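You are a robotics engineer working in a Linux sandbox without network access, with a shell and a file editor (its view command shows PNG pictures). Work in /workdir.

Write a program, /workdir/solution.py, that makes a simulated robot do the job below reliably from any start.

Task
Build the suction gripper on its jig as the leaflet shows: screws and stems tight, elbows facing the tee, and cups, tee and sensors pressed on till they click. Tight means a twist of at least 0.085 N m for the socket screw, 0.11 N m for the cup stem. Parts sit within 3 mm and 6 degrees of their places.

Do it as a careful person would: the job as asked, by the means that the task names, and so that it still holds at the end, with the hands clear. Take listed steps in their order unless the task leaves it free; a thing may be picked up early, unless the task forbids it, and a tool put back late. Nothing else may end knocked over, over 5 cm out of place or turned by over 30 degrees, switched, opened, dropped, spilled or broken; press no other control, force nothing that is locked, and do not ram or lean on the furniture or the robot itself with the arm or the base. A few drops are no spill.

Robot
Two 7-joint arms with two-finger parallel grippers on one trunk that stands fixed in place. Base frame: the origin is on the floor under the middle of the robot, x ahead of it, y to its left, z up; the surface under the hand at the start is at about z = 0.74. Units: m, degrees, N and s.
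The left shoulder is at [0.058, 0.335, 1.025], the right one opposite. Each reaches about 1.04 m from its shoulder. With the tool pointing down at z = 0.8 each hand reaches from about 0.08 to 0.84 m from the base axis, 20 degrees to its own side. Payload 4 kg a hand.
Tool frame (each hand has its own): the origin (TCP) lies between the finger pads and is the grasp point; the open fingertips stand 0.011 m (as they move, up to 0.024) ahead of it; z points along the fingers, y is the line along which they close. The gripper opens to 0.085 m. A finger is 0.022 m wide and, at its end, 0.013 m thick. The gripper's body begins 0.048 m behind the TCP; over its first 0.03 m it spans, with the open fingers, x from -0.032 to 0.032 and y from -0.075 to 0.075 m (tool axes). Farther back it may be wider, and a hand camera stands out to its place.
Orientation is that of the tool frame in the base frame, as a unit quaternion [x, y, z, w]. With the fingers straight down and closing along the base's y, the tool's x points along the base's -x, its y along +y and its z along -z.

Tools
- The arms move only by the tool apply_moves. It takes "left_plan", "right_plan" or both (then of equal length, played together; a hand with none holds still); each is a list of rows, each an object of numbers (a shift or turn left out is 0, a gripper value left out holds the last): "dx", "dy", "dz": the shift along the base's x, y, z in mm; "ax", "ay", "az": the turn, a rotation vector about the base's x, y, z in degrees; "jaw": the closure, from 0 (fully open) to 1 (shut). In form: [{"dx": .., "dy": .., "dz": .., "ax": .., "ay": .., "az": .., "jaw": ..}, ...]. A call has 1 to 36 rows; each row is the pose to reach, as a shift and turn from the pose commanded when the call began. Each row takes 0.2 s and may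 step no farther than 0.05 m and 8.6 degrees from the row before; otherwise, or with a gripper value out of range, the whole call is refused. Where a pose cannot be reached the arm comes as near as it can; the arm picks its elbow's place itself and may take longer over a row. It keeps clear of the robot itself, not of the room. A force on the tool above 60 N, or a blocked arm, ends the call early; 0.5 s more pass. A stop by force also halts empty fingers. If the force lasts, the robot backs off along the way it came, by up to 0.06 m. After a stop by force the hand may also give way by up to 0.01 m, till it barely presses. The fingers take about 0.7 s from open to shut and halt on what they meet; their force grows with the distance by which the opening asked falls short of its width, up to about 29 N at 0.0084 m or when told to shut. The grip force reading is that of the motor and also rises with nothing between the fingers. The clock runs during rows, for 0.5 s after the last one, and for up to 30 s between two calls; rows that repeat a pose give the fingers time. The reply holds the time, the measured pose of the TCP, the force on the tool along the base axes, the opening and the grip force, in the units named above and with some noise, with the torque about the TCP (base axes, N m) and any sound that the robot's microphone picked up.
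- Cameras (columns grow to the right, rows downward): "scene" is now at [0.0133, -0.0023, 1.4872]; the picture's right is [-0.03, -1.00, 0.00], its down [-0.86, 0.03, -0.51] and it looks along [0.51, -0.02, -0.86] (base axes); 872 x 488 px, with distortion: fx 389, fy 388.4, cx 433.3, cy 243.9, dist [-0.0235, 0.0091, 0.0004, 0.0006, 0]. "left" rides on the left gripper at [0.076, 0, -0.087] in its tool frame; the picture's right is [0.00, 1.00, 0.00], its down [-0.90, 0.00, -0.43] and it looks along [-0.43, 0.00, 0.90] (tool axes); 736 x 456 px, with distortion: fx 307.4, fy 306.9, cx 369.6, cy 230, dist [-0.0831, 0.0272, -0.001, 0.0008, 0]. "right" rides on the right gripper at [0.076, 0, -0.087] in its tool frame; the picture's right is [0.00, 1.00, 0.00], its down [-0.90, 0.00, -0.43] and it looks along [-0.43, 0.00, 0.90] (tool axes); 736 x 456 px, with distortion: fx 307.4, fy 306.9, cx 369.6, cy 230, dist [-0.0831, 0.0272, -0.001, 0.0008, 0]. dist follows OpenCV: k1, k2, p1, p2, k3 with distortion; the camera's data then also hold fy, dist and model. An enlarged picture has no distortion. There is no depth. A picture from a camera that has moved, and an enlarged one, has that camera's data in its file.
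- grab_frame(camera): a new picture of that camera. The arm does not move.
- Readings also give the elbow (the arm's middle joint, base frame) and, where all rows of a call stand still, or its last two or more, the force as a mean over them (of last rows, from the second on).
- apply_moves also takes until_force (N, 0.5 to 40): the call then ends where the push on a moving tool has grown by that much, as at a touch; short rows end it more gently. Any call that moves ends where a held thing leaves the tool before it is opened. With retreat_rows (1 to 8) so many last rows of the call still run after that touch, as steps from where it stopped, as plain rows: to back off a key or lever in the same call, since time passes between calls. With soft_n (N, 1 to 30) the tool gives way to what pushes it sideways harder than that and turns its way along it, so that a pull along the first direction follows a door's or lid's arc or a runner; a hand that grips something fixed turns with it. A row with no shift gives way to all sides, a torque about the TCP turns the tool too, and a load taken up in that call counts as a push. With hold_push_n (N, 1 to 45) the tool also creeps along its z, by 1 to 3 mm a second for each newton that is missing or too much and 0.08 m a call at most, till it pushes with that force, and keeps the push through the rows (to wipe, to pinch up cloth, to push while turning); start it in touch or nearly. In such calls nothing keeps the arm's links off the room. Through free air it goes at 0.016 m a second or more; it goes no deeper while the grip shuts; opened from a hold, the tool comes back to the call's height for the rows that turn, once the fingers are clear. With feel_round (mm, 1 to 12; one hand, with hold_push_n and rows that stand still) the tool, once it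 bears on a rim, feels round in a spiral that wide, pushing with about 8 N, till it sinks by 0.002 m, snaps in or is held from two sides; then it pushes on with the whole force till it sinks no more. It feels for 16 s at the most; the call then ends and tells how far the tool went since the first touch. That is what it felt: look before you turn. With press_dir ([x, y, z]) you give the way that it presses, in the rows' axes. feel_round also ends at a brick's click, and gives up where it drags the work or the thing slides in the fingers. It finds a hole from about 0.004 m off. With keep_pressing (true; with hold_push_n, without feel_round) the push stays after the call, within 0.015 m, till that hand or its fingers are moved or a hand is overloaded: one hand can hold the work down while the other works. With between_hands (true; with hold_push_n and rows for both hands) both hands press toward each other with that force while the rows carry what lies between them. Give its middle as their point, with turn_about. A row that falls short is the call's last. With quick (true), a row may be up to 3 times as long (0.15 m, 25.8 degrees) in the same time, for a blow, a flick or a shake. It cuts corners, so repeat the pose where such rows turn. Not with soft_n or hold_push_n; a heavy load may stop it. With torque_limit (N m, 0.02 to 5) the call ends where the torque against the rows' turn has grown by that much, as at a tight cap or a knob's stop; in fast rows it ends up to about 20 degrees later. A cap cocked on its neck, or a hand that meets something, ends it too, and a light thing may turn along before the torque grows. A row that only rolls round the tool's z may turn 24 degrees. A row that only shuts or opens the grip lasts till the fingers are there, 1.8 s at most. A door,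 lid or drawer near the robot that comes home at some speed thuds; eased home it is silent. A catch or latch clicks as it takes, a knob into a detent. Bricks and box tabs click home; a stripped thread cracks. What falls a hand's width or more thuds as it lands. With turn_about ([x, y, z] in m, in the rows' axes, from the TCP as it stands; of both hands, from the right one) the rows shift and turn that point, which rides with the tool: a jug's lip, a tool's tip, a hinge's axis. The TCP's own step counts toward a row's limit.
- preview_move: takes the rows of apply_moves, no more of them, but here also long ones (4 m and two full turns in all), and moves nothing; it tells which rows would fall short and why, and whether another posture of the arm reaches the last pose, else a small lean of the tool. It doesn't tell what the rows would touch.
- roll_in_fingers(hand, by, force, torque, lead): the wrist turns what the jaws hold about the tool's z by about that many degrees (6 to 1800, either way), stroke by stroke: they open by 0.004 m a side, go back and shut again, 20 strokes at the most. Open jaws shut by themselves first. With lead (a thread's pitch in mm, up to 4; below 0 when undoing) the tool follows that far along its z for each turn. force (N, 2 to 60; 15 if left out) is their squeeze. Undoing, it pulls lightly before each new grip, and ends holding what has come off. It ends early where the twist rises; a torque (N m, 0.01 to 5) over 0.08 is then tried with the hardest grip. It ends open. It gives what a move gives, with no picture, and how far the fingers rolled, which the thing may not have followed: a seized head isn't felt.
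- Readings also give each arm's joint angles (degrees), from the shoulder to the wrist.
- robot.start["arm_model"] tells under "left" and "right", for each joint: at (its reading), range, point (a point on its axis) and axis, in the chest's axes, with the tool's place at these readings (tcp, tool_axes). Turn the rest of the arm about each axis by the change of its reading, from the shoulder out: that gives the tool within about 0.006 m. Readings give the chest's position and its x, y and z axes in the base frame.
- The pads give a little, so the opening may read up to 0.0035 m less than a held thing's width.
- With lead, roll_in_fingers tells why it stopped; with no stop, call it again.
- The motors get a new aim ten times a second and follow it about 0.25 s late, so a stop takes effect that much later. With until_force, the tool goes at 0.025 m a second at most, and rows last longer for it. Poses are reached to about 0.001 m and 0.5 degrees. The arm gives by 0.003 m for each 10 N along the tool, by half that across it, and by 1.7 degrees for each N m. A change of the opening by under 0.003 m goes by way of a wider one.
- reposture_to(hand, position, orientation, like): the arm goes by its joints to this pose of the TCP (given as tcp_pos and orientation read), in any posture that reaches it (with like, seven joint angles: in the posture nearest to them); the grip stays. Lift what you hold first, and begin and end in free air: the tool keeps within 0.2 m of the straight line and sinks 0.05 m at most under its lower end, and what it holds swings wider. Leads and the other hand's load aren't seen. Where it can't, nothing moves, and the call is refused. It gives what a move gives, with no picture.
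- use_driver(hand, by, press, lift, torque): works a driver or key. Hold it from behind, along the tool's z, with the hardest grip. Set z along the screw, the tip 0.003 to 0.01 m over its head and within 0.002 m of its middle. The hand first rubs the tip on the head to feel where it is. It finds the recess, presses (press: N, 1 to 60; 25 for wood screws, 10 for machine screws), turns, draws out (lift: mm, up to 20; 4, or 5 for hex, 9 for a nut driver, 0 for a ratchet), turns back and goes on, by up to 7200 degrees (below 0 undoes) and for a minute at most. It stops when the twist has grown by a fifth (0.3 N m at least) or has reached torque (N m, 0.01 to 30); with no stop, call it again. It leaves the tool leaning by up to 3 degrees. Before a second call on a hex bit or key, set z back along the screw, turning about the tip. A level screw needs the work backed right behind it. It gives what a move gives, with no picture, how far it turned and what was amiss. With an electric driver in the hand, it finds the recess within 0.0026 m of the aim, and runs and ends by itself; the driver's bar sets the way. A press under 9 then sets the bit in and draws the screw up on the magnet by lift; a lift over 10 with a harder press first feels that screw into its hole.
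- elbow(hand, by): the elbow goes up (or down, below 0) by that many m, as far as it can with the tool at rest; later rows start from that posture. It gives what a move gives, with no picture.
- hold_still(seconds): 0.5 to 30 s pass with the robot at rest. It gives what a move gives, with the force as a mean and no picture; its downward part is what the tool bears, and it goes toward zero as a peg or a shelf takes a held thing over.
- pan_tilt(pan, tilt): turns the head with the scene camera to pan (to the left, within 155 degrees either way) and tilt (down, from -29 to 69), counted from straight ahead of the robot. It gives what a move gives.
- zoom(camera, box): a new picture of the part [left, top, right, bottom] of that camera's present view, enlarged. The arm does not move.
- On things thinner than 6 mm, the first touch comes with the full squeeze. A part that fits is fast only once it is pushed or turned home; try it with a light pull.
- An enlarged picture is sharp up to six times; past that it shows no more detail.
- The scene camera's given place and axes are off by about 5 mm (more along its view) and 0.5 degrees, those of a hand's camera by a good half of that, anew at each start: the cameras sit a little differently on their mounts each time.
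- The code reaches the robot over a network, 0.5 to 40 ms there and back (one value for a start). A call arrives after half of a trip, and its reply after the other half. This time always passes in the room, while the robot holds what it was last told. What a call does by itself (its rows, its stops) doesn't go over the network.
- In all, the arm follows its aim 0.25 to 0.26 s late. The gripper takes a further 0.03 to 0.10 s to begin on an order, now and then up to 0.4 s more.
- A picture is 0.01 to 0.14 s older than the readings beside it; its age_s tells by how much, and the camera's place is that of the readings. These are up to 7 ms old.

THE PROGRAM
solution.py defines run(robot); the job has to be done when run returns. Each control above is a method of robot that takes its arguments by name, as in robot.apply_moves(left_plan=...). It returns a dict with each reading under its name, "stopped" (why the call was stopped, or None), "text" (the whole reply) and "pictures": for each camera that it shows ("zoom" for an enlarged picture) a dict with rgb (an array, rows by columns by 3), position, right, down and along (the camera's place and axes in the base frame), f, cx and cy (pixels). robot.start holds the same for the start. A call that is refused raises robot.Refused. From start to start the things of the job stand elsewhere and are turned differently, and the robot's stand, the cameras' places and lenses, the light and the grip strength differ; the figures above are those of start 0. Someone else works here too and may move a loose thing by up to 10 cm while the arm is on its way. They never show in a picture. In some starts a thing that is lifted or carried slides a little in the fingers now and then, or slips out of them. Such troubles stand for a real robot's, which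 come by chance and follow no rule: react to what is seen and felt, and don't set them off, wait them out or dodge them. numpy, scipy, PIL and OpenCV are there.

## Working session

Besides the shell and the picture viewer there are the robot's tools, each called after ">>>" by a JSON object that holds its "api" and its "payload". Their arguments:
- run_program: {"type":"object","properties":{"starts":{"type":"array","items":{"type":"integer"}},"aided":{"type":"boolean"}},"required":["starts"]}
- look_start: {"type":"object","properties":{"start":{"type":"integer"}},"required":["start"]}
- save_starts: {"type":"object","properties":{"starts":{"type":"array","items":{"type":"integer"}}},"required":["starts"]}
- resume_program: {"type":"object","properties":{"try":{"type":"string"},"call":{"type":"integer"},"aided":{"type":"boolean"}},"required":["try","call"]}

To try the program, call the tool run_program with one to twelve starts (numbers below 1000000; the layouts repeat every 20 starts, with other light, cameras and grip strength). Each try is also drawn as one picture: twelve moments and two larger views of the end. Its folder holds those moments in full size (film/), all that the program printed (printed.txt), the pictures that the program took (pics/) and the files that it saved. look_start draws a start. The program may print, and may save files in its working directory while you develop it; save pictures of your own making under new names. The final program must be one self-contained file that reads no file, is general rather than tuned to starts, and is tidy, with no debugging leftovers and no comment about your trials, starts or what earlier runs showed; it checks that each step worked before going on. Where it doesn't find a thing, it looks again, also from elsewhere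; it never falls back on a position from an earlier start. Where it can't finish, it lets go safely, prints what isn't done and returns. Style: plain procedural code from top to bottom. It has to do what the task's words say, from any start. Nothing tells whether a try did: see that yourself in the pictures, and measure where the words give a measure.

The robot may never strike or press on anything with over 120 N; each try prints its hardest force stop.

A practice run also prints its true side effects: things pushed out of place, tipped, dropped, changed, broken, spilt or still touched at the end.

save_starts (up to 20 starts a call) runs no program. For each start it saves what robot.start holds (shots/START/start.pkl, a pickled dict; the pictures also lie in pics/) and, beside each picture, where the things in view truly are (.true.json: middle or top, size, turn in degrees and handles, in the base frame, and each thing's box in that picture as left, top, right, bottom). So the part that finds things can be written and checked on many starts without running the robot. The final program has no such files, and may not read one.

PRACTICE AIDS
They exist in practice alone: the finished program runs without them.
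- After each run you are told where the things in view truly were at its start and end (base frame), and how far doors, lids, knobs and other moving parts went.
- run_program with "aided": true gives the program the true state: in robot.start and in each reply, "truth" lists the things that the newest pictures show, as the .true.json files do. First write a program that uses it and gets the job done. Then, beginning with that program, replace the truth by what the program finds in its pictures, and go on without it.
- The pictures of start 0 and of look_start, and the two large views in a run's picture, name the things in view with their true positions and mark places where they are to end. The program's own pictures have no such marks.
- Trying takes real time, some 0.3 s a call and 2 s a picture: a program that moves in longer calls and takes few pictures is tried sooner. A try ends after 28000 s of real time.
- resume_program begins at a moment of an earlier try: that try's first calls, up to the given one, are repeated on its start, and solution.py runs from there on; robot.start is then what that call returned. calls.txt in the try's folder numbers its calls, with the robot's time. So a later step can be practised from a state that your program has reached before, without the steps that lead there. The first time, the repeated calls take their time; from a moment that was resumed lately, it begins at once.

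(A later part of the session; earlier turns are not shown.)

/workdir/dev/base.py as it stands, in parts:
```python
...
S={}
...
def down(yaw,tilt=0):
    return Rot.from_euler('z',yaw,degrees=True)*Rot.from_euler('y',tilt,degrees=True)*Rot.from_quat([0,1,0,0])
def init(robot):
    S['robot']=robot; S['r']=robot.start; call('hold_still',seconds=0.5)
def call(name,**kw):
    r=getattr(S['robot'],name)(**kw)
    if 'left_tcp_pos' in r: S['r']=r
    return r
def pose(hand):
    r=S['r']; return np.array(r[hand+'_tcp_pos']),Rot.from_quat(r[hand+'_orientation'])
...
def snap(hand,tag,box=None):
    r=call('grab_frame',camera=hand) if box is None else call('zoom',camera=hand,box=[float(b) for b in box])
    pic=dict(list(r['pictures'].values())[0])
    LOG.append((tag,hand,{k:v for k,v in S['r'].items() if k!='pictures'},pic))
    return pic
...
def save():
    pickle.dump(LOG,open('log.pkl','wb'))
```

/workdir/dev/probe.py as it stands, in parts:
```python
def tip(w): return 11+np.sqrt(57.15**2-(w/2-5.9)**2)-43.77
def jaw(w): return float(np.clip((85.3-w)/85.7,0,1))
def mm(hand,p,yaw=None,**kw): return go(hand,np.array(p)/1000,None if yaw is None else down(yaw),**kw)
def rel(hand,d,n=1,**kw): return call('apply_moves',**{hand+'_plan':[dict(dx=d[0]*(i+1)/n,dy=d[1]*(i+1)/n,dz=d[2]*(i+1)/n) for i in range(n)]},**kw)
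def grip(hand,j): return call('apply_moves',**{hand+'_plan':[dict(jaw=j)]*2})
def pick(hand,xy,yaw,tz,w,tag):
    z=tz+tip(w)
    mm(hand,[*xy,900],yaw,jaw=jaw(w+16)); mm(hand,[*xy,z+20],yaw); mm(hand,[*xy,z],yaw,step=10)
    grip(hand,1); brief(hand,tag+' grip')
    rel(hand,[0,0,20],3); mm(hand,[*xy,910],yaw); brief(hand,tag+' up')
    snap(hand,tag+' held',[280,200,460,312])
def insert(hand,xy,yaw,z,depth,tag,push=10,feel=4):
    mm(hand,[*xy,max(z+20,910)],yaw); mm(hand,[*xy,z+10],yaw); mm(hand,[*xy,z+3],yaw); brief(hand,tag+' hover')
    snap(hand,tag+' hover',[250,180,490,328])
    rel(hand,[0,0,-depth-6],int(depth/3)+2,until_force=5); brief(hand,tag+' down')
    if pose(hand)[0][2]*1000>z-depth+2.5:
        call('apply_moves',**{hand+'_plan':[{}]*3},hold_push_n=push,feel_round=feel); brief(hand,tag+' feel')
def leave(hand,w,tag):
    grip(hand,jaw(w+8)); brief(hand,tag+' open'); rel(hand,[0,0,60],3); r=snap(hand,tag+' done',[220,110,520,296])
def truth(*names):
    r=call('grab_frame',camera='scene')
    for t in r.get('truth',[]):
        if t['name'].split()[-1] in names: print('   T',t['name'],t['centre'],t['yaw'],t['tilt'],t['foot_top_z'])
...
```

```bash
cd /workdir; cat >> dev/probe.py <<'EOF'
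def b2(hand,tag):
    r=S['r']; p,R=pose(hand)
    ex=[l for l in r['text'].split('\n') if not l.startswith(('left_','right_','chest','head','clock','left joints','right joints'))]
    print(tag,r['clock'],np.round(p*1000,1),'yaw',round((R*down(0).inv()).as_euler('zyx',degrees=True)[0]),'j7',r[hand+'_joint angles'][6],'F',r.get(hand+'_mean force',r[hand+'_wrist_force']),'T',r[hand+'_ft_torque'],'op',r[hand+'_opening'],r[hand+'_gripper_force'],*[e[:130] for e in ex],flush=True)
def roll(hand,deg,dz=0,step=24,j=None,**kw):
    n=int(np.ceil(abs(deg)/step))
    rows=[dict(az=deg*(i+1)/n,dz=dz*(i+1)/n) for i in range(n)]
    if j is not None:
        for r in rows: r['jaw']=j
    return call('apply_moves',**{hand+'_plan':rows},**kw)
EOF
cat dev/base.py dev/probe.py > solution.py; cat >> solution.py <<'EOF'
import sys
def run(robot):
    sys.stdout=open('out.txt','w')
    init(robot); h='left'; b2(h,'start')
    xy=[410.0,32.6]
    mm(h,[*xy,900],0,jaw=jaw(17)); roll(h,265); b2(h,'turned')
    mm(h,[*xy,831+tip(17)],265,until_force=4); b2(h,'down')
    for k in range(3):
        roll(h,-100,step=12,torque_limit=0.06); b2(h,'free')
    mm(h,[*xy,832+tip(17)]); 
    for k in range(3):
        y=(pose(h)[1]*down(0).inv()).as_euler('zyx',degrees=True)[0]
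        j7=S['r']['left_joint angles'][6]
        roll(h,j7+150,j=jaw(17)); b2(h,'back')
        grip(h,1); b2(h,'grip')
        r=roll(h,-300,torque_limit=0.15); b2(h,'stroke')
        for i in range(3): call('hold_still',seconds=0.5); print('   ',S['r']['left_ft_torque'],S['r']['left_mean force'])
        grip(h,jaw(17)); truth('screw')
        if r['stopped']: break
    rel(h,[0,0,60],3)
    j7=S['r']['left_joint angles'][6]; roll(h,j7-30)
    for xy,dy in (([466,265],-55),([469,319],55)):
        pick(h,xy,87,770,8,'stem')
        mm(h,[*(J+[0,dy]),910],87); roll(h,178)
        insert(h,J+[0,dy],265,830+23+tip(8),3,'stem')
        for k in range(10):
            if k:
                roll(h,S['r']['left_joint angles'][6]+150,j=jaw(16)); grip(h,1)
            r=roll(h,-300,torque_limit=0.16,**(dict(hold_push_n=4) if k==0 else dict(dz=-1))); b2(h,'stroke')
            call('hold_still',seconds=0.5); print('   ',S['r']['left_ft_torque'],S['r']['left_mean force'])
            grip(h,jaw(16)); truth('stem')
            if r['stopped']: break
        rel(h,[0,0,60],3); snap('left','done',[220,110,520,296])
        j7=S['r']['left_joint angles'][6]; roll(h,j7-30)
    save(); sys.stdout.flush()
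EOF
```

```text
(no output)
```

>>> {"api": "resume_program", "payload": {"try": "009_start0", "call": 105, "aided": true}}

```text
start 0: the program ran to its end; ended at 855 s after 168 calls; force stops 0; side effects: none; picture: runs/013_start0/film.png
truly, at the start (base frame, m): head block middle [0.432, -0.237, 0.76], turned -149.0 degrees; cross bar middle [0.561, 0.036, 0.76], turned -108.0 degrees; dowel pin middle [0.408, 0.215, 0.757], turned -93.0 degrees; banjo elbow middle [0.314, 0.04, 0.746], turned 118.0 degrees; brass spacer middle [0.313, -0.008, 0.745], turned -120.0 degrees; dowel pin middle [0.463, 0.211, 0.757], turned -93.0 degrees; banjo elbow middle [0.601, -0.137, 0.746], turned -100.0 degrees; brass spacer middle [0.642, 0.105, 0.745], turned 146.0 degrees; socket screw middle [0.414, 0.322, 0.755], turned -93.0 degrees; socket screw middle [0.411, 0.269, 0.755], turned -93.0 degrees; cup stem middle [0.469, 0.319, 0.772], turned -93.0 degrees; cup stem middle [0.466, 0.265, 0.772], turned -93.0 degrees; suction cup middle [0.538, -0.176, 0.749], turned -25.0 degrees; suction cup middle [0.344, -0.277, 0.749], turned 108.0 degrees; plate sensor middle [0.524, 0.316, 0.773], turned -93.0 degrees; plate sensor middle [0.521, 0.262, 0.773], turned -93.0 degrees
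truly, at the end (base frame, m): head block middle [0.41, 0.05, 0.802], turned -90.0 degrees; cross bar middle [0.41, 0.05, 0.826], turned -90.0 degrees; dowel pin middle [0.396, 0.05, 0.822], turned 29.0 degrees; banjo elbow middle [0.314, 0.04, 0.746], turned 118.0 degrees; brass spacer middle [0.313, -0.008, 0.745], turned -120.0 degrees; dowel pin middle [0.424, 0.05, 0.822], turned 12.0 degrees; banjo elbow middle [0.601, -0.137, 0.746], turned -100.0 degrees; brass spacer middle [0.642, 0.105, 0.745], turned 146.0 degrees; socket screw middle [0.41, 0.068, 0.826], turned 83.0 degrees; socket screw middle [0.41, 0.032, 0.826], turned 63.0 degrees; cup stem middle [0.41, 0.105, 0.848], turned 83.0 degrees; cup stem middle [0.34, -0.027, 0.748], turned 174.0 degrees; suction cup middle [0.538, -0.176, 0.749], turned -25.0 degrees; suction cup middle [0.344, -0.277, 0.749], turned 108.0 degrees; plate sensor middle [0.524, 0.316, 0.773], turned -93.0 degrees; plate sensor middle [0.521, 0.262, 0.773], turned -93.0 degrees
```

```bash
cd /workdir; grep -v "T cup stem \[0.469" runs/013_start0/out.txt | cut -c1-260
```

```text
start 520.6 [409.6  68.3 918.6] yaw 25 j7 94.0 F [-0.02, 0.25, 0.18] T [0.03, -0.01, 0.0] op 0.0148 0.1
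turned 526.9 [410.6  31.7 897.8] yaw -95 j7 -79.2 F [0.1, -0.2, 1.1] T [-0.01, -0.01, -0.03] op 0.0171 0.1
down 529.1 [408.5  33.4 856.3] yaw -95 j7 -76.1 F [-0.7, 0.4, 0.2] T [0.01, 0.0, 0.01] op 0.0171 0.1
free 530.3 [405.6  30.3 856.1] yaw -115 j7 -59.1 F [0.1, -0.7, 2.7] T [0.03, 0.05, 0.01] op 0.0171 0.0 stopped in row 4 (left hand): the torque grew by the amount asked; the commanded pose is now the measured one
free 531.3 [403.2  27.4 858. ] yaw -128 j7 -47.2 F [0.2, 0.0, 2.5] T [0.09, -0.04, -0.01] op 0.0171 0.1 stopped in row 3 (left hand): the torque grew by the amount asked; the commanded pose is now the measured one
free 533.1 [402.6  28.  857.7] yaw 178 j7 -2.7 F [0.4, 0.4, 0.3] T [0.01, -0.02, 0.01] op 0.0171 0.1 stopped in row 7 (left hand): the torque grew by the amount asked; the commanded pose is now the measured one
back 536.7 [410.  32. 856.] yaw -33 j7 -130.4 F [-1.6, -0.9, 0.8] T [0.03, 0.0, 0.0] op 0.0171 0.1
grip 537.8 [410.2  32.3 856.1] yaw -33 j7 -130.4 F [0.16, -0.32, 0.11] T [0.02, -0.03, 0.01] op 0.0097 29.1
stroke 539.3 [410.3  33.4 856. ] yaw -92 j7 -92.2 F [0.0, 0.5, 1.6] T [-0.02, 0.01, -0.02] op 0.0091 29.3 stopped in row 4 (left hand): the torque grew by the amount asked; the commanded pose is now the measured one
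    [0.07, -0.02, -0.02] [0.71, 1.21, 1.16]
    [0.06, -0.02, 0.01] [0.34, 1.44, 0.55]
    [0.02, -0.02, 0.01] [0.0, 1.57, 0.44]
   T socket screw [0.41, 0.068, 0.826] 81.0 0 [0.816, 0.836]
   T socket screw [0.409, 0.032, 0.826] 61.0 0 [0.816, 0.836]
stem grip 552.3 [0.4656, 0.2647, 0.7957] rv [ 0.3 -0.1 86.8] F [0.16, 0.08, 0.09] T [-0.01, -0.04, 0.01] op 0.0088 29.4
stem up 554.6 [0.465, 0.2641, 0.9107] rv [-0.1 -0.3 87.4] F [-1.1, 0.9, -0.1] T [0.01, -0.03, 0.01] op 0.0088 28.9
stem hover 561.6 [0.4116, -0.0045, 0.8798] rv [  0.    0.3 -95.3] F [0.1, -0.2, 0.0] T [-0.03, -0.05, -0.02] op 0.0088 29.3
stem down 563.0 [0.4113, -0.0039, 0.8764] rv [  0.    0.3 -95.3] F [0.7, 0.1, 1.8] T [0.01, -0.04, -0.03] op 0.0088 29.0 stopped in row 3 (left hand): the force on the tool changed by as much as was asked; the commanded pose now lies on the row's line, as far 
stroke 571.3 [411.   -3.7 876.1] yaw -35 j7 166.0 F [-0.3, -0.1, 4.1] T [0.01, -0.02, -0.01] op 0.0088 28.6
    [-0.01, -0.03, 0.02] [0.38, -0.25, 4.71]
   T cup stem [0.409, -0.005, 0.855] 144.0 6 [0.829, 0.881]
stroke 584.9 [411.7  -3.7 872.9] yaw -19 j7 111.9 F [-0.7, -0.6, 0.4] T [0.05, -0.05, 0.0] op 0.0 23.8
    [-0.01, 0.01, 0.01] [0.06, 0.04, 0.1]
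   T cup stem [0.34, -0.027, 0.748] 174.0 98 [0.732, 0.764]
stroke 597.1 [411.9  -3.3 873.4] yaw -58 j7 143.3 F [-0.9, 0.2, 0.2] T [0.02, -0.08, 0.02] op 0.0002 23.2
    [0.02, 0.01, 0.03] [-0.06, 0.08, 0.15]
   T cup stem [0.34, -0.027, 0.748] 174.0 98 [0.732, 0.764]
stroke 609.9 [411.2  -4.  871.9] yaw -64 j7 148.1 F [0.1, 0.0, -0.7] T [-0.03, 0.0, -0.01] op 0.0 23.5
    [-0.02, 0.02, 0.0] [-0.08, -0.02, 0.33]
   T cup stem [0.34, -0.027, 0.748] 174.0 98 [0.732, 0.764]
stroke 622.2 [409.9  -3.9 871.2] yaw -66 j7 149.1 F [-0.3, -0.3, 0.2] T [0.0, -0.05, 0.03] op 0.0 23.2
    [0.02, -0.02, 0.02] [-0.03, -0.02, 0.25]
   T cup stem [0.34, -0.027, 0.748] 174.0 98 [0.732, 0.764]
stroke 634.7 [413.6  -2.4 871. ] yaw -68 j7 150.7 F [-0.2, -0.8, 0.4] T [0.04, 0.0, 0.01] op 0.0 23.8
    [-0.01, -0.01, -0.02] [-0.07, 0.0, 0.02]
   T cup stem [0.34, -0.027, 0.748] 174.0 98 [0.732, 0.764]
stroke 647.3 [411.   -2.7 869.6] yaw -67 j7 150.7 F [-0.2, 0.2, 0.0] T [-0.03, -0.03, -0.04] op 0.0 23.8
    [0.0, -0.03, 0.04] [-0.02, 0.1, 0.11]
   T cup stem [0.34, -0.027, 0.748] 174.0 98 [0.732, 0.764]
stroke 659.7 [411.9  -3.9 868.3] yaw -66 j7 150.8 F [-0.4, 0.4, -0.6] T [-0.03, 0.0, -0.02] op 0.0002 23.9
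    [0.02, -0.01, 0.01] [-0.17, -0.07, 0.0]
   T cup stem [0.34, -0.027, 0.748] 174.0 98 [0.732, 0.764]
stroke 671.9 [412.5  -4.5 867.5] yaw -66 j7 149.7 F [0.6, -0.3, -0.2] T [0.0, -0.01, 0.01] op 0.0001 23.8
    [0.04, 0.0, 0.02] [0.03, 0.08, -0.11]
   T cup stem [0.34, -0.027, 0.748] 174.0 98 [0.732, 0.764]
stroke 684.3 [411.6  -4.2 865.7] yaw -66 j7 148.5 F [-0.7, -0.7, 0.5] T [0.02, -0.05, 0.0] op 0.0 23.6
    [-0.01, 0.04, 0.01] [0.06, 0.12, 0.14]
   T cup stem [0.34, -0.027, 0.748] 174.0 98 [0.732, 0.764]
stem grip 696.0 [0.4705, 0.3203, 0.7934] rv [ 0.   0.  86.9] F [-0.53, -0.16, 0.3] T [-0.02, -0.02, -0.01] op 0.0087 29.0
stem up 698.3 [0.4678, 0.3196, 0.9111] rv [ 0.1  0.  86.9] F [-0.9, 0.1, -0.3] T [-0.02, -0.03, 0.0] op 0.0087 29.3
stem hover 705.5 [0.4096, 0.1044, 0.881] rv [ -0.3   0.  -95.1] F [0.6, -0.6, -0.4] T [0.0, 0.02, -0.04] op 0.0087 29.0
stem down 706.8 [0.4113, 0.1054, 0.8764] rv [ -0.4  -0.1 -95.1] F [-0.4, -0.9, 0.5] T [0.04, 0.0, 0.02] op 0.0087 28.2 stopped in row 3 (left hand): the force on the tool changed by as much as was asked; the commanded pose now lies on the row's line, as far al
stroke 715.1 [411.2 105.  872.4] yaw -35 j7 176.9 F [-0.7, 1.6, 5.4] T [-0.01, 0.04, -0.01] op 0.0087 28.7
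    [0.0, -0.01, -0.02] [-0.13, 1.52, 4.92]
   T cup stem [0.41, 0.105, 0.851] 145.0 0 [0.826, 0.876]
   T cup stem [0.34, -0.027, 0.748] 174.0 98 [0.732, 0.764]
stroke 728.8 [411.2 104.6 869.6] yaw -10 j7 102.2 F [0.3, 0.0, 0.2] T [-0.06, 0.03, -0.04] op 0.0089 29.3
    [-0.01, -0.05, -0.02] [0.4, 0.16, 0.0]
   T cup stem [0.411, 0.105, 0.85] -155.0 0 [0.825, 0.875]
   T cup stem [0.34, -0.027, 0.748] 174.0 98 [0.732, 0.764]
stroke 740.3 [411.  104.6 868.5] yaw -57 j7 142.9 F [1.1, -0.5, 0.2] T [-0.05, -0.02, 0.03] op 0.0087 29.2
    [-0.01, 0.0, 0.01] [0.74, -0.15, 0.07]
   T cup stem [0.411, 0.105, 0.849] -91.0 0 [0.824, 0.874]
   T cup stem [0.34, -0.027, 0.748] 174.0 98 [0.732, 0.764]
stroke 753.2 [411.5 106.9 869.1] yaw -64 j7 147.7 F [1.1, 2.1, 0.5] T [0.01, 0.05, 0.09] op 0.0085 29.1
    [0.0, 0.01, 0.07] [1.24, 3.05, 2.29]
   T cup stem [0.412, 0.105, 0.848] 88.0 0 [0.823, 0.873]
   T cup stem [0.34, -0.027, 0.748] 174.0 98 [0.732, 0.764]
stroke 767.9 [411.9 105.2 867.9] yaw -67 j7 150.5 F [2.0, 2.2, 1.5] T [0.06, -0.05, 0.08] op 0.009 28.8
    [0.0, -0.09, 0.07] [1.82, 2.77, 1.4]
   T cup stem [0.411, 0.105, 0.848] 87.0 0 [0.823, 0.873]
   T cup stem [0.34, -0.027, 0.748] 174.0 98 [0.732, 0.764]
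stroke 783.3 [410.7 105.  866.2] yaw -66 j7 150.0 F [2.1, 1.9, 2.5] T [0.02, 0.0, 0.09] op 0.0087 29.3
    [0.0, 0.01, 0.08] [1.64, 2.26, 2.21]
   T cup stem [0.412, 0.104, 0.848] 87.0 0 [0.823, 0.873]
   T cup stem [0.34, -0.027, 0.748] 174.0 98 [0.732, 0.764]
stroke 798.2 [411.3 104.3 865.8] yaw -66 j7 149.5 F [-2.0, 3.2, 5.4] T [0.01, 0.07, 0.03] op 0.0086 29.1
    [0.02, 0.07, 0.02] [-1.06, 3.2, 5.22]
   T cup stem [0.412, 0.104, 0.848] 84.0 0 [0.823, 0.873]
   T cup stem [0.34, -0.027, 0.748] 174.0 98 [0.732, 0.764]
stroke 815.3 [411.1 104.4 865.5] yaw -67 j7 150.6 F [0.5, 2.4, 3.4] T [-0.04, 0.02, 0.02] op 0.0088 9.3
    [0.0, 0.02, -0.01] [0.23, 2.11, 3.57]
   T cup stem [0.412, 0.105, 0.848] 84.0 0 [0.823, 0.873]
   T cup stem [0.34, -0.027, 0.748] 174.0 98 [0.732, 0.764]
stroke 834.0 [411.2 104.7 865.9] yaw -66 j7 150.5 F [-0.1, 1.1, 5.5] T [-0.07, 0.05, 0.01] op 0.0088 11.0
    [-0.04, 0.03, 0.0] [0.02, 1.75, 5.73]
   T cup stem [0.411, 0.104, 0.848] 86.0 0 [0.823, 0.873]
   T cup stem [0.34, -0.027, 0.748] 174.0 98 [0.732, 0.764]
stroke 849.3 [411.1 105.9 865.5] yaw -65 j7 150.3 F [0.3, 2.3, 8.2] T [-0.04, 0.03, 0.02] op 0.0086 29.0
    [-0.06, 0.02, 0.03] [0.75, 2.42, 9.4]
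   T cup stem [0.41, 0.105, 0.848] 83.0 0 [0.823, 0.873]
   T cup stem [0.34, -0.027, 0.748] 174.0 98 [0.732, 0.764]
```

```bash
cd /workdir
cat >> dev/probe.py <<'EOF'
def tz(hand,n=3):
    T=[];F=[]
    for i in range(n): call('hold_still',seconds=0.5); T.append(S['r'][hand+'_ft_torque']); F.append(S['r'][hand+'_mean force'])
    return np.round(np.mean(T,0),3),np.round(np.mean(F,0),1)
def tr(name,p):
    r=call('grab_frame',camera='scene'); c=[t for t in r['truth'] if t['name'].endswith(name)]
    if not c: return None
    t=min(c,key=lambda t:np.linalg.norm(np.array(t['centre'][:2])*1000-p[:2])); return t['centre'],t['yaw'],t['tilt']
EOF
cat dev/base.py dev/probe.py > solution.py; cat >> solution.py <<'EOF'
import sys
def run(robot):
    sys.stdout=open('out.txt','w')
    init(robot); h='left'; b2(h,'start')
    for sy in (-1,1):
        s=J+[0,18*sy]; mid=90
        def at(yaw,z):
            u=np.array([np.cos(np.radians(yaw)),np.sin(np.radians(yaw))])*6*sy
            return [*(s+u),z]
        mm(h,at(mid+25,880),mid+25,jaw=jaw(16))
        print(tr('screw',s))
        for k in range(10 if sy<0 else 2):
            mm(h,at(mid+24,831+tip(10)),mid+24,jaw=jaw(16),step=12); grip(h,1); b2(h,'grip')
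            p=pose(h)[0]*1000; c=[(s[0]-p[0])/1000,(s[1]-p[1])/1000,0]
            r=call('apply_moves',left_plan=[dict(az=-3*(i+1)) for i in range(16)],turn_about=c,torque_limit=0.2); b2(h,'stroke')
            T,F=tz(h); print('   ',T,F,tr('screw',s))
            grip(h,jaw(16))
            if r['stopped'] or (T[2]>0.06 and k>0 and last>0.06): break
            last=T[2]
        print(tr('screw',s))
        rel(h,[0,0,30],2)
    rel(h,[0,0,30],2)
    for xy,dy,off in (([466,265],-55,[2,0]),([469,319],55,[0,0])):
        pick(h,xy,87,770,8,'stem')
        mm(h,[*(J+[0,dy]),910],87); roll(h,178)
        s=J+[0,dy]
        mm(h,[*(s+off),881],265); rel(h,[0,0,-10],5,until_force=4); b2(h,'down')
        if pose(h)[0][2]>0.8745:
            call('apply_moves',left_plan=[{}]*3,hold_push_n=8,feel_round=4); b2(h,'feel')
        print(tr('stem',s))
        r=roll(h,-300,torque_limit=0.16,hold_push_n=4); b2(h,'stroke')
        grip(h,jaw(28)); print(tr('stem',s))
        for k in range(6):
            roll(h,S['r']['left_joint angles'][6]+140,j=jaw(28)); mm(h,[*s,836+tip(17)]); grip(h,1); b2(h,'grip')
            r=roll(h,-288,torque_limit=0.16,dz=-0.8); b2(h,'stroke')
            print('   ',*tz(h,2),tr('stem',s))
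            if r['stopped']: break
            grip(h,jaw(28))
        for tq in ((0.1,0.1,0.1,0.2,0.2) if dy>0 else (0.1,)):
            r=roll(h,-40,step=2,torque_limit=tq); b2(h,'more'); print('   ',*tz(h,2),tr('stem',s))
        grip(h,jaw(28)); print(tr('stem',s))
        rel(h,[0,0,60],3); snap('left','done',[220,110,520,296])
        j7=S['r']['left_joint angles'][6]; roll(h,j7-30)
    save(); sys.stdout.flush()
EOF
```

```text
(no output)
```

>>> {"api": "resume_program", "payload": {"try": "009_start0", "call": 105, "aided": true}}

```text
start 0: the program ran to its end; ended at 733 s after 138 calls; force stops 0; side effects: none; picture: runs/014_start0/film.png
truly, at the start (base frame, m): head block middle [0.432, -0.237, 0.76], turned -149.0 degrees; cross bar middle [0.561, 0.036, 0.76], turned -108.0 degrees; dowel pin middle [0.408, 0.215, 0.757], turned -93.0 degrees; banjo elbow middle [0.314, 0.04, 0.746], turned 118.0 degrees; brass spacer middle [0.313, -0.008, 0.745], turned -120.0 degrees; dowel pin middle [0.463, 0.211, 0.757], turned -93.0 degrees; banjo elbow middle [0.601, -0.137, 0.746], turned -100.0 degrees; brass spacer middle [0.642, 0.105, 0.745], turned 146.0 degrees; socket screw middle [0.414, 0.322, 0.755], turned -93.0 degrees; socket screw middle [0.411, 0.269, 0.755], turned -93.0 degrees; cup stem middle [0.469, 0.319, 0.772], turned -93.0 degrees; cup stem middle [0.466, 0.265, 0.772], turned -93.0 degrees; suction cup middle [0.538, -0.176, 0.749], turned -25.0 degrees; suction cup middle [0.344, -0.277, 0.749], turned 108.0 degrees; plate sensor middle [0.524, 0.316, 0.773], turned -93.0 degrees; plate sensor middle [0.521, 0.262, 0.773], turned -93.0 degrees
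truly, at the end (base frame, m): head block middle [0.41, 0.05, 0.802], turned -91.0 degrees; cross bar middle [0.41, 0.05, 0.826], turned -91.0 degrees; dowel pin middle [0.396, 0.05, 0.822], turned 22.0 degrees; banjo elbow middle [0.314, 0.04, 0.746], turned 118.0 degrees; brass spacer middle [0.313, -0.008, 0.745], turned -120.0 degrees; dowel pin middle [0.424, 0.05, 0.822], turned 17.0 degrees; banjo elbow middle [0.601, -0.137, 0.746], turned -100.0 degrees; brass spacer middle [0.642, 0.105, 0.745], turned 146.0 degrees; socket screw middle [0.41, 0.068, 0.826], turned 81.0 degrees; socket screw middle [0.41, 0.032, 0.826], turned 66.0 degrees; cup stem middle [0.412, 0.105, 0.848], turned 82.0 degrees; cup stem middle [0.409, -0.005, 0.848], turned 93.0 degrees; suction cup middle [0.538, -0.176, 0.749], turned -25.0 degrees; suction cup middle [0.344, -0.277, 0.749], turned 108.0 degrees; plate sensor middle [0.524, 0.316, 0.773], turned -93.0 degrees; plate sensor middle [0.52, 0.262, 0.773], turned -93.0 degrees
```

```bash
cd /workdir; cat runs/014_start0/out.txt | cut -c1-230
```

```text
start 520.6 [409.6  68.3 918.6] yaw 25 j7 94.0 F [-0.02, 0.25, 0.18] T [0.03, -0.01, 0.0] op 0.0148 0.1
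([0.41, 0.032, 0.826], 75.0, 0)
grip 525.6 [413.3  25.9 856.1] yaw 114 j7 12.6 F [-0.47, -0.3, 0.78] T [0.0, 0.0, -0.02] op 0.009 28.3
stroke 529.2 [408.6  24.7 856.4] yaw 91 j7 31.3 F [0.0, -0.5, 0.9] T [-0.05, -0.02, 0.03] op 0.0089 28.9 stopped in row 9 (left hand): the torque grew by the amount asked; the commanded pose is now the measured one
    [0.007 0.013 0.047] [-0.4  0.2  0. ] ([0.409, 0.032, 0.826], 66.0, 0)
([0.409, 0.032, 0.826], 66.0, 0)
([0.411, 0.068, 0.826], 81.0, 0)
grip 538.0 [407.8  75.6 855.6] yaw 114 j7 16.2 F [1.46, 0.99, 1.15] T [0.0, -0.06, -0.02] op 0.0083 28.8
stroke 539.4 [408.5  73.  855.7] yaw 106 j7 23.0 F [1.0, 0.8, 0.4] T [0.01, 0.0, 0.03] op 0.0089 28.5 stopped in row 4 (left hand): the torque grew by the amount asked; the commanded pose is now the measured one
    [0.003 0.013 0.033] [ 0.1 -0.4  0.1] ([0.41, 0.068, 0.826], 80.0, 0)
([0.41, 0.068, 0.826], 80.0, 0)
stem grip 550.8 [0.4667, 0.2648, 0.7927] rv [-0.3  0.  87.1] F [-0.66, 0.06, 0.07] T [0.0, 0.04, -0.01] op 0.0086 28.9
stem up 553.0 [0.4669, 0.2631, 0.911] rv [-0.1  0.1 86.9] F [0.3, 0.3, -0.4] T [-0.01, 0.06, 0.0] op 0.0086 28.9
down 560.5 [411.3  -3.  875.7] yaw -95 j7 -84.4 F [-0.5, 0.2, 0.8] T [0.06, -0.06, 0.01] op 0.0086 29.1 stopped in row 5 (left hand): the force on the tool changed by as much as was asked; the commanded pose now lies on the row's 
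feel 577.6 [408.5  -7.5 870.4] yaw -95 j7 -86.0 F [0.6, -0.93, 7.38] T [0.03, 0.02, 0.01] op 0.0086 29.0 the left tool went since the first touch: [-0.0026, -0.0028, -0.0038]
([0.409, -0.007, 0.85], 85.0, 2)
stroke 585.9 [408.9  -6.1 870.9] yaw -35 j7 161.8 F [-0.3, 2.3, 4.3] T [0.28, -0.01, 0.02] op 0.0086 29.1
([0.409, -0.005, 0.851], 145.0, 0)
grip 594.4 [408.9  -3.8 859.7] yaw -93 j7 -77.9 F [0.16, -0.18, 0.15] T [0.0, -0.04, 0.02] op 0.0197 28.9
stroke 598.8 [408.9  -3.8 860.2] yaw -21 j7 112.2 F [0.4, -1.0, 0.8] T [0.0, -0.01, 0.01] op 0.0197 28.9
    [ 0.03   0.005 -0.005] [-0.  -0.5 -0. ] ([0.411, -0.005, 0.85], -142.0, 0)
grip 608.0 [411.7  -5.1 859.2] yaw -128 j7 -50.7 F [-0.1, -0.3, 0.26] T [-0.02, -0.04, 0.03] op 0.0188 29.0
stroke 612.2 [411.2  -4.6 858.1] yaw -57 j7 144.1 F [-1.3, -0.8, 2.1] T [-0.03, 0.01, -0.04] op 0.0188 28.5
    [-0.015 -0.03  -0.025] [-0.9 -1.   2.2] ([0.412, -0.005, 0.849], -72.0, 0)
grip 621.7 [411.   -6.4 860.3] yaw -133 j7 -44.6 F [0.04, -1.33, 0.07] T [-0.06, 0.0, 0.07] op 0.0196 28.8
stroke 625.1 [412.3  -4.7 860.2] yaw 28 j7 82.6 F [3.4, -2.2, 0.1] T [-0.07, -0.08, -0.16] op 0.0196 28.5 stopped in row 10 (left hand): the torque grew by the amount asked; the commanded pose is now the measured one
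    [-0.06  -0.085 -0.16 ] [ 3.1 -1.5  0.3] ([0.411, -0.005, 0.848], 96.0, 0)
more 628.4 [409.3  -3.5 860.5] yaw 25 j7 85.8 F [1.1, -1.1, 0.2] T [0.01, -0.01, -0.03] op 0.0191 28.9 stopped in row 4 (left hand): the torque grew by the amount asked; the commanded pose is now the measured one
    [ 0.015 -0.04  -0.075] [1.5 0.3 0. ] ([0.409, -0.005, 0.848], 93.0, 0)
([0.409, -0.005, 0.848], 93.0, 0)
stem grip 639.9 [0.4681, 0.3217, 0.7967] rv [-0.4  0.3 86.9] F [1.62, -0.01, -0.12] T [0.01, -0.13, 0.01] op 0.0087 28.6
stem up 642.3 [0.4677, 0.3199, 0.9109] rv [-0.3 -0.1 86.9] F [0.0, -0.9, -1.0] T [-0.01, 0.01, -0.01] op 0.0087 29.3
down 649.5 [411.5 106.8 878.7] yaw -95 j7 -62.7 F [0.5, 0.7, 0.1] T [0.03, 0.01, -0.02] op 0.0087 28.7 stopped in row 4 (left hand): the force on the tool changed by as much as was asked; the commanded pose now lies on the row's l
feel 666.6 [412.2 105.  873.1] yaw -96 j7 -62.0 F [-0.1, 0.29, 7.35] T [-0.01, 0.08, -0.02] op 0.0087 28.7 the left tool went since the first touch: [0.0008, -0.0029, -0.0034]
([0.412, 0.107, 0.851], 84.0, 2)
stroke 675.0 [413.7 103.9 873.1] yaw -36 j7 177.1 F [-0.3, -2.1, 2.6] T [-0.24, 0.03, 0.01] op 0.0087 28.9
([0.411, 0.105, 0.851], 144.0, 0)
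grip 683.1 [409.6 105.3 861.4] yaw -81 j7 -70.1 F [-0.38, 0.31, 0.52] T [0.01, 0.01, 0.0] op 0.0191 28.3
stroke 687.2 [410.5 105.3 859.8] yaw -9 j7 102.9 F [-0.5, -2.7, 0.6] T [-0.02, 0.0, -0.01] op 0.0167 29.7
    [-0.045 -0.01  -0.03 ] [-0.4 -2.7  0.1] ([0.411, 0.105, 0.85], -159.0, 0)
grip 696.0 [409.4 105.2 858.7] yaw -126 j7 -35.8 F [0.09, -0.58, 0.26] T [0.0, -0.01, 0.02] op 0.0169 29.5
stroke 700.1 [409.9 104.5 858.5] yaw -55 j7 142.8 F [0.6, -1.1, 0.7] T [-0.07, 0.0, 0.03] op 0.0169 28.8
    [-0.04   0.055  0.01 ] [ 0.5 -0.3  0.1] ([0.41, 0.105, 0.849], -84.0, 0)
grip 709.4 [410.1 106.  860.1] yaw -132 j7 -26.7 F [0.23, -0.62, 0.03] T [0.06, 0.04, 0.02] op 0.0192 28.6
stroke 712.4 [410.4 105.  861. ] yaw 38 j7 75.8 F [-2.0, 2.8, 0.2] T [0.05, 0.07, -0.13] op 0.0192 28.8 stopped in row 9 (left hand): the torque grew by the amount asked; the commanded pose is now the measured one
    [ 0.09   0.07  -0.075] [-2.1  2.3 -0.1] ([0.41, 0.104, 0.849], 84.0, 1)
more 715.6 [412.6 104.5 859.1] yaw 35 j7 78.0 F [-0.1, 1.2, 0.2] T [0.06, 0.04, -0.06] op 0.0192 29.0 stopped in row 3 (left hand): the torque grew by the amount asked; the commanded pose is now the measured one
    [-0.01   0.025 -0.035] [-0.2  0.4 -0.1] ([0.411, 0.104, 0.849], 82.0, 0)
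more 718.5 [413.  104.7 858.8] yaw 34 j7 78.9 F [-0.3, 0.5, -0.1] T [0.0, -0.02, 0.01] op 0.0192 29.1 stopped in row 2 (left hand): the torque grew by the amount asked; the commanded pose is now the measured one
    [-0.04  -0.02  -0.005] [-0.1  0.1 -0.2] ([0.412, 0.104, 0.848], 82.0, 0)
more 721.5 [412.9 105.  858.6] yaw 33 j7 79.6 F [-0.9, 0.0, 0.2] T [-0.01, 0.01, -0.12] op 0.0192 28.2 stopped in row 2 (left hand): the torque grew by the amount asked; the commanded pose is now the measured one
    [ 0.03   0.075 -0.1  ] [-2.2  0.8  0. ] ([0.412, 0.104, 0.848], 82.0, 0)
more 724.6 [412.8 105.5 859.6] yaw 31 j7 81.0 F [-1.9, 0.8, -0.1] T [-0.02, 0.02, -0.08] op 0.0192 28.9 stopped in row 3 (left hand): the torque grew by the amount asked; the commanded pose is now the measured one
    [ 0.01   0.035 -0.075] [-1.8  0.7 -0. ] ([0.412, 0.104, 0.848], 82.0, 0)
more 727.6 [412.8 105.7 859.5] yaw 30 j7 82.2 F [-2.6, 0.5, -0.2] T [-0.01, 0.06, -0.12] op 0.0192 28.9 stopped in row 3 (left hand): the torque grew by the amount asked; the commanded pose is now the measured one
    [-0.015  0.05  -0.095] [-2.4  0.6  0. ] ([0.412, 0.104, 0.848], 82.0, 0)
([0.412, 0.105, 0.848], 82.0, 0)
```

```bash
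cd /workdir; cat dev/base.py dev/probe.py > solution.py; cat >> solution.py <<'EOF'
import sys
def yawof(h): return (pose(h)[1]*down(0).inv()).as_euler('zyx',degrees=True)[0]
def curve(h,name,s,step,n,c=None):
    out=[]
    for k in range(n):
        p=pose(h)[0]*1000; c=[(s[0]-p[0])/1000,(s[1]-p[1])/1000,0]
        r=call('apply_moves',**{h+'_plan':[dict(az=step)]},turn_about=c)
        T=np.array(r[h+'_ft_torque']); F=np.array(r[h+'_wrist_force']); t2,F=tz(h,1)
        c=np.array(c); t=(T[2]+t2[2])/2-(c[0]*F[1]-c[1]*F[0])
        out.append('%d:%.2f/%d/%.1f%s'%(yawof(h),t,tr(name,s)[1],r[h+'_opening']*1000,'!' if 'heard' in r['text'] else ''))
    print('   ',name,*out,flush=True)
def circ(h,r,push):
    a=np.radians(np.arange(0,450,45))
    return call('apply_moves',**{h+'_plan':[dict(dx=r*np.cos(t),dy=r*np.sin(t)) for t in a]+[{}]*2},hold_push_n=push)
def put(h,name,s,yaw,z0,z1):
    mm(h,[*s,930],yaw); mm(h,[*s,z0+4],yaw); snap(h,name+' hover',[250,180,490,328])
    rel(h,[0,0,z1-z0-8],int((z0-z1)/3)+3,until_force=4); b2(h,name+' down')
    for r in (1.2,2.2):
        if pose(h)[0][2]*1000>z0-2:
            circ(h,r,4); b2(h,'circ')
    z=pose(h)[0][2]*1000
    if z>z1+2: rel(h,[0,0,z1-z-4],int((z-z1)/3)+2,until_force=4); b2(h,name+' down2')
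    print(tr(name,s))
def press(h,name,s):
    for f in (8,14,20,28,36):
        r=call('apply_moves',**{h+'_plan':[{}]*5},hold_push_n=f); b2(h,'press %d'%f); print(tr(name,s))
        if 'click' in r['text']: break
def run(robot):
    sys.stdout=open('out.txt','w')
    init(robot); h='left'
    s=J+[0,-18]
    def at(yaw,z): return [*(s-np.array([np.cos(np.radians(yaw)),np.sin(np.radians(yaw))])*6),z]
    mm(h,at(70,880),70,jaw=jaw(16)); mm(h,at(70,831+tip(10)),70,step=12); grip(h,1)
    curve(h,'screw',s,5,9); curve(h,'screw',s,-3,16); grip(h,jaw(16)); print(tr('screw',s))
    rel(h,[0,0,60],3)
    for xy,dy in (([466,265],-55),([469,319],55)):
        pick(h,xy,87,770,8,'stem')
        mm(h,[*(J+[0,dy]),910],87); roll(h,178)
        s=J+[0,dy]
        put(h,'stem',s,265,877.3,874)
        r=roll(h,-300,hold_push_n=4); b2(h,'stroke')
        grip(h,jaw(16))
        for k in range(3):
            roll(h,S['r']['left_joint angles'][6]+150,j=jaw(16)); grip(h,1)
            r=roll(h,-312,dz=-0.8); grip(h,jaw(16)); print(tr('stem',s))
        y=tr('stem',s)[1]; y=(y+90)%60+60
        grip(h,jaw(28)); roll(h,(y-yawof(h))%360); mm(h,[*s,834+tip(17)]); grip(h,1); b2(h,'hex')
        curve(h,'stem',s,-3,12 if dy<0 else 4)
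        grip(h,jaw(28)); print(tr('stem',s))
        rel(h,[0,0,70],3)
    mm(h,[400,300,950],0); h='right'
    for (x,y,a),dy in (((314,40,118),-55),((601,-137,-100),55)):
        xy=np.array([x,y])-7*np.array([np.cos(np.radians(a)),np.sin(np.radians(a))])
        yaw=-62 if a>0 else -100; yaw2=-90
        pick(h,xy,yaw,741.5,18,'elbow'); put(h,'elbow',J+[0,dy],yaw2,873+1.5+tip(18),843+1.5+tip(18)); leave(h,18,'elbow'); print(tr('elbow',J+[0,dy]))
    for xy,dy in (([313,-8],-55),([642,105],55)):
        pick(h,xy,-90,741.5,16,'spacer'); put(h,'spacer',J+[0,dy],-90,873+1.5+tip(16),856+1.5+tip(16)); leave(h,16,'spacer')
    for xy,dy in (([538,-176],-55),([344,-277],55)):
        pick(h,xy,-90,743,21,'cup'); put(h,'cup',J+[0,dy],-90,873+3+tip(21),866+3+tip(21)); press(h,'cup',J+[0,dy]); leave(h,21,'cup')
    mm(h,[400,-300,950],0); h='left'
    pick(h,[572,219],87,768,14,'tee'); put(h,'tee',J,90,830+21+tip(14),822+21+tip(14)); press(h,'tee',J); leave(h,14,'tee')
    for xy,dy in (([521,262],-87),([524,316],87)):
        pick(h,xy,87,785,12,'sensor'); put(h,'sensor',J+[0,dy],90,830+38+tip(12),822+38+tip(12)); press(h,'sensor',J+[0,dy]); leave(h,12,'sensor')
    save(); sys.stdout.flush()
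EOF
sed -i 's/mm(hand,\[\*xy,900\],yaw,jaw=jaw(w+16))/mm(hand,[*(pose(hand)[0][:2]*1000),930]); mm(hand,[*xy,930],yaw,jaw=jaw(w+14))/; s/mm(hand,\[\*xy,910\],yaw); brief(hand,tag+. up.)/mm(hand,[*xy,940],yaw)/' solution.py; grep -n "def pick" -A6 solution.py
```

```text
58:def pick(hand,xy,yaw,tz,w,tag):
59-    z=tz+tip(w)
60-    mm(hand,[*(pose(hand)[0][:2]*1000),930]); mm(hand,[*xy,930],yaw,jaw=jaw(w+14)); mm(hand,[*xy,z+20],yaw); mm(hand,[*xy,z],yaw,step=10)
61-    grip(hand,1); brief(hand,tag+' grip')
62-    rel(hand,[0,0,20],3); mm(hand,[*xy,940],yaw)
63-    snap(hand,tag+' held',[280,200,460,312])
64-def insert(hand,xy,yaw,z,depth,tag,push=10,feel=4):
```

>>> {"api": "resume_program", "payload": {"try": "009_start0", "call": 105, "aided": true}}

```text
start 0: the program ran to its end; ended at 988 s after 429 calls; force stops 0; side effects: none; picture: runs/015_start0/film.png
truly, at the start (base frame, m): head block middle [0.432, -0.237, 0.76], turned -149.0 degrees; cross bar middle [0.561, 0.036, 0.76], turned -108.0 degrees; dowel pin middle [0.408, 0.215, 0.757], turned -93.0 degrees; banjo elbow middle [0.314, 0.04, 0.746], turned 118.0 degrees; brass spacer middle [0.313, -0.008, 0.745], turned -120.0 degrees; dowel pin middle [0.463, 0.211, 0.757], turned -93.0 degrees; banjo elbow middle [0.601, -0.137, 0.746], turned -100.0 degrees; brass spacer middle [0.642, 0.105, 0.745], turned 146.0 degrees; socket screw middle [0.414, 0.322, 0.755], turned -93.0 degrees; socket screw middle [0.411, 0.269, 0.755], turned -93.0 degrees; cup stem middle [0.469, 0.319, 0.772], turned -93.0 degrees; cup stem middle [0.466, 0.265, 0.772], turned -93.0 degrees; suction cup middle [0.538, -0.176, 0.749], turned -25.0 degrees; suction cup middle [0.344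, -0.277, 0.749], turned 108.0 degrees; plate sensor middle [0.524, 0.316, 0.773], turned -93.0 degrees; plate sensor middle [0.521, 0.262, 0.773], turned -93.0 degrees
truly, at the end (base frame, m): head block middle [0.41, 0.05, 0.802], turned -92.0 degrees; cross bar middle [0.41, 0.05, 0.826], turned -92.0 degrees; dowel pin middle [0.396, 0.05, 0.822], turned 21.0 degrees; banjo elbow middle [0.409, 0.002, 0.849], turned 86.0 degrees; brass spacer middle [0.409, -0.005, 0.86], turned -121.0 degrees; dowel pin middle [0.424, 0.05, 0.822], turned 17.0 degrees; banjo elbow middle [0.412, 0.098, 0.849], turned -92.0 degrees; brass spacer middle [0.882, 0.402, 0.748], turned -164.0 degrees; socket screw middle [0.411, 0.068, 0.826], turned 81.0 degrees; socket screw middle [0.41, 0.032, 0.826], turned 92.0 degrees; cup stem middle [0.412, 0.105, 0.848], turned -83.0 degrees; cup stem middle [0.409, -0.005, 0.848], turned 82.0 degrees; suction cup middle [0.409, -0.005, 0.876], turned -114.0 degrees; suction cup middle [0.413, 0.109, 0.877], turned 109.0 degrees; plate sensor middle [0.413, 0.137, 0.849], turned -90.0 degrees; plate sensor middle [0.404, -0.123, 0.746], turned 176.0 degrees
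```

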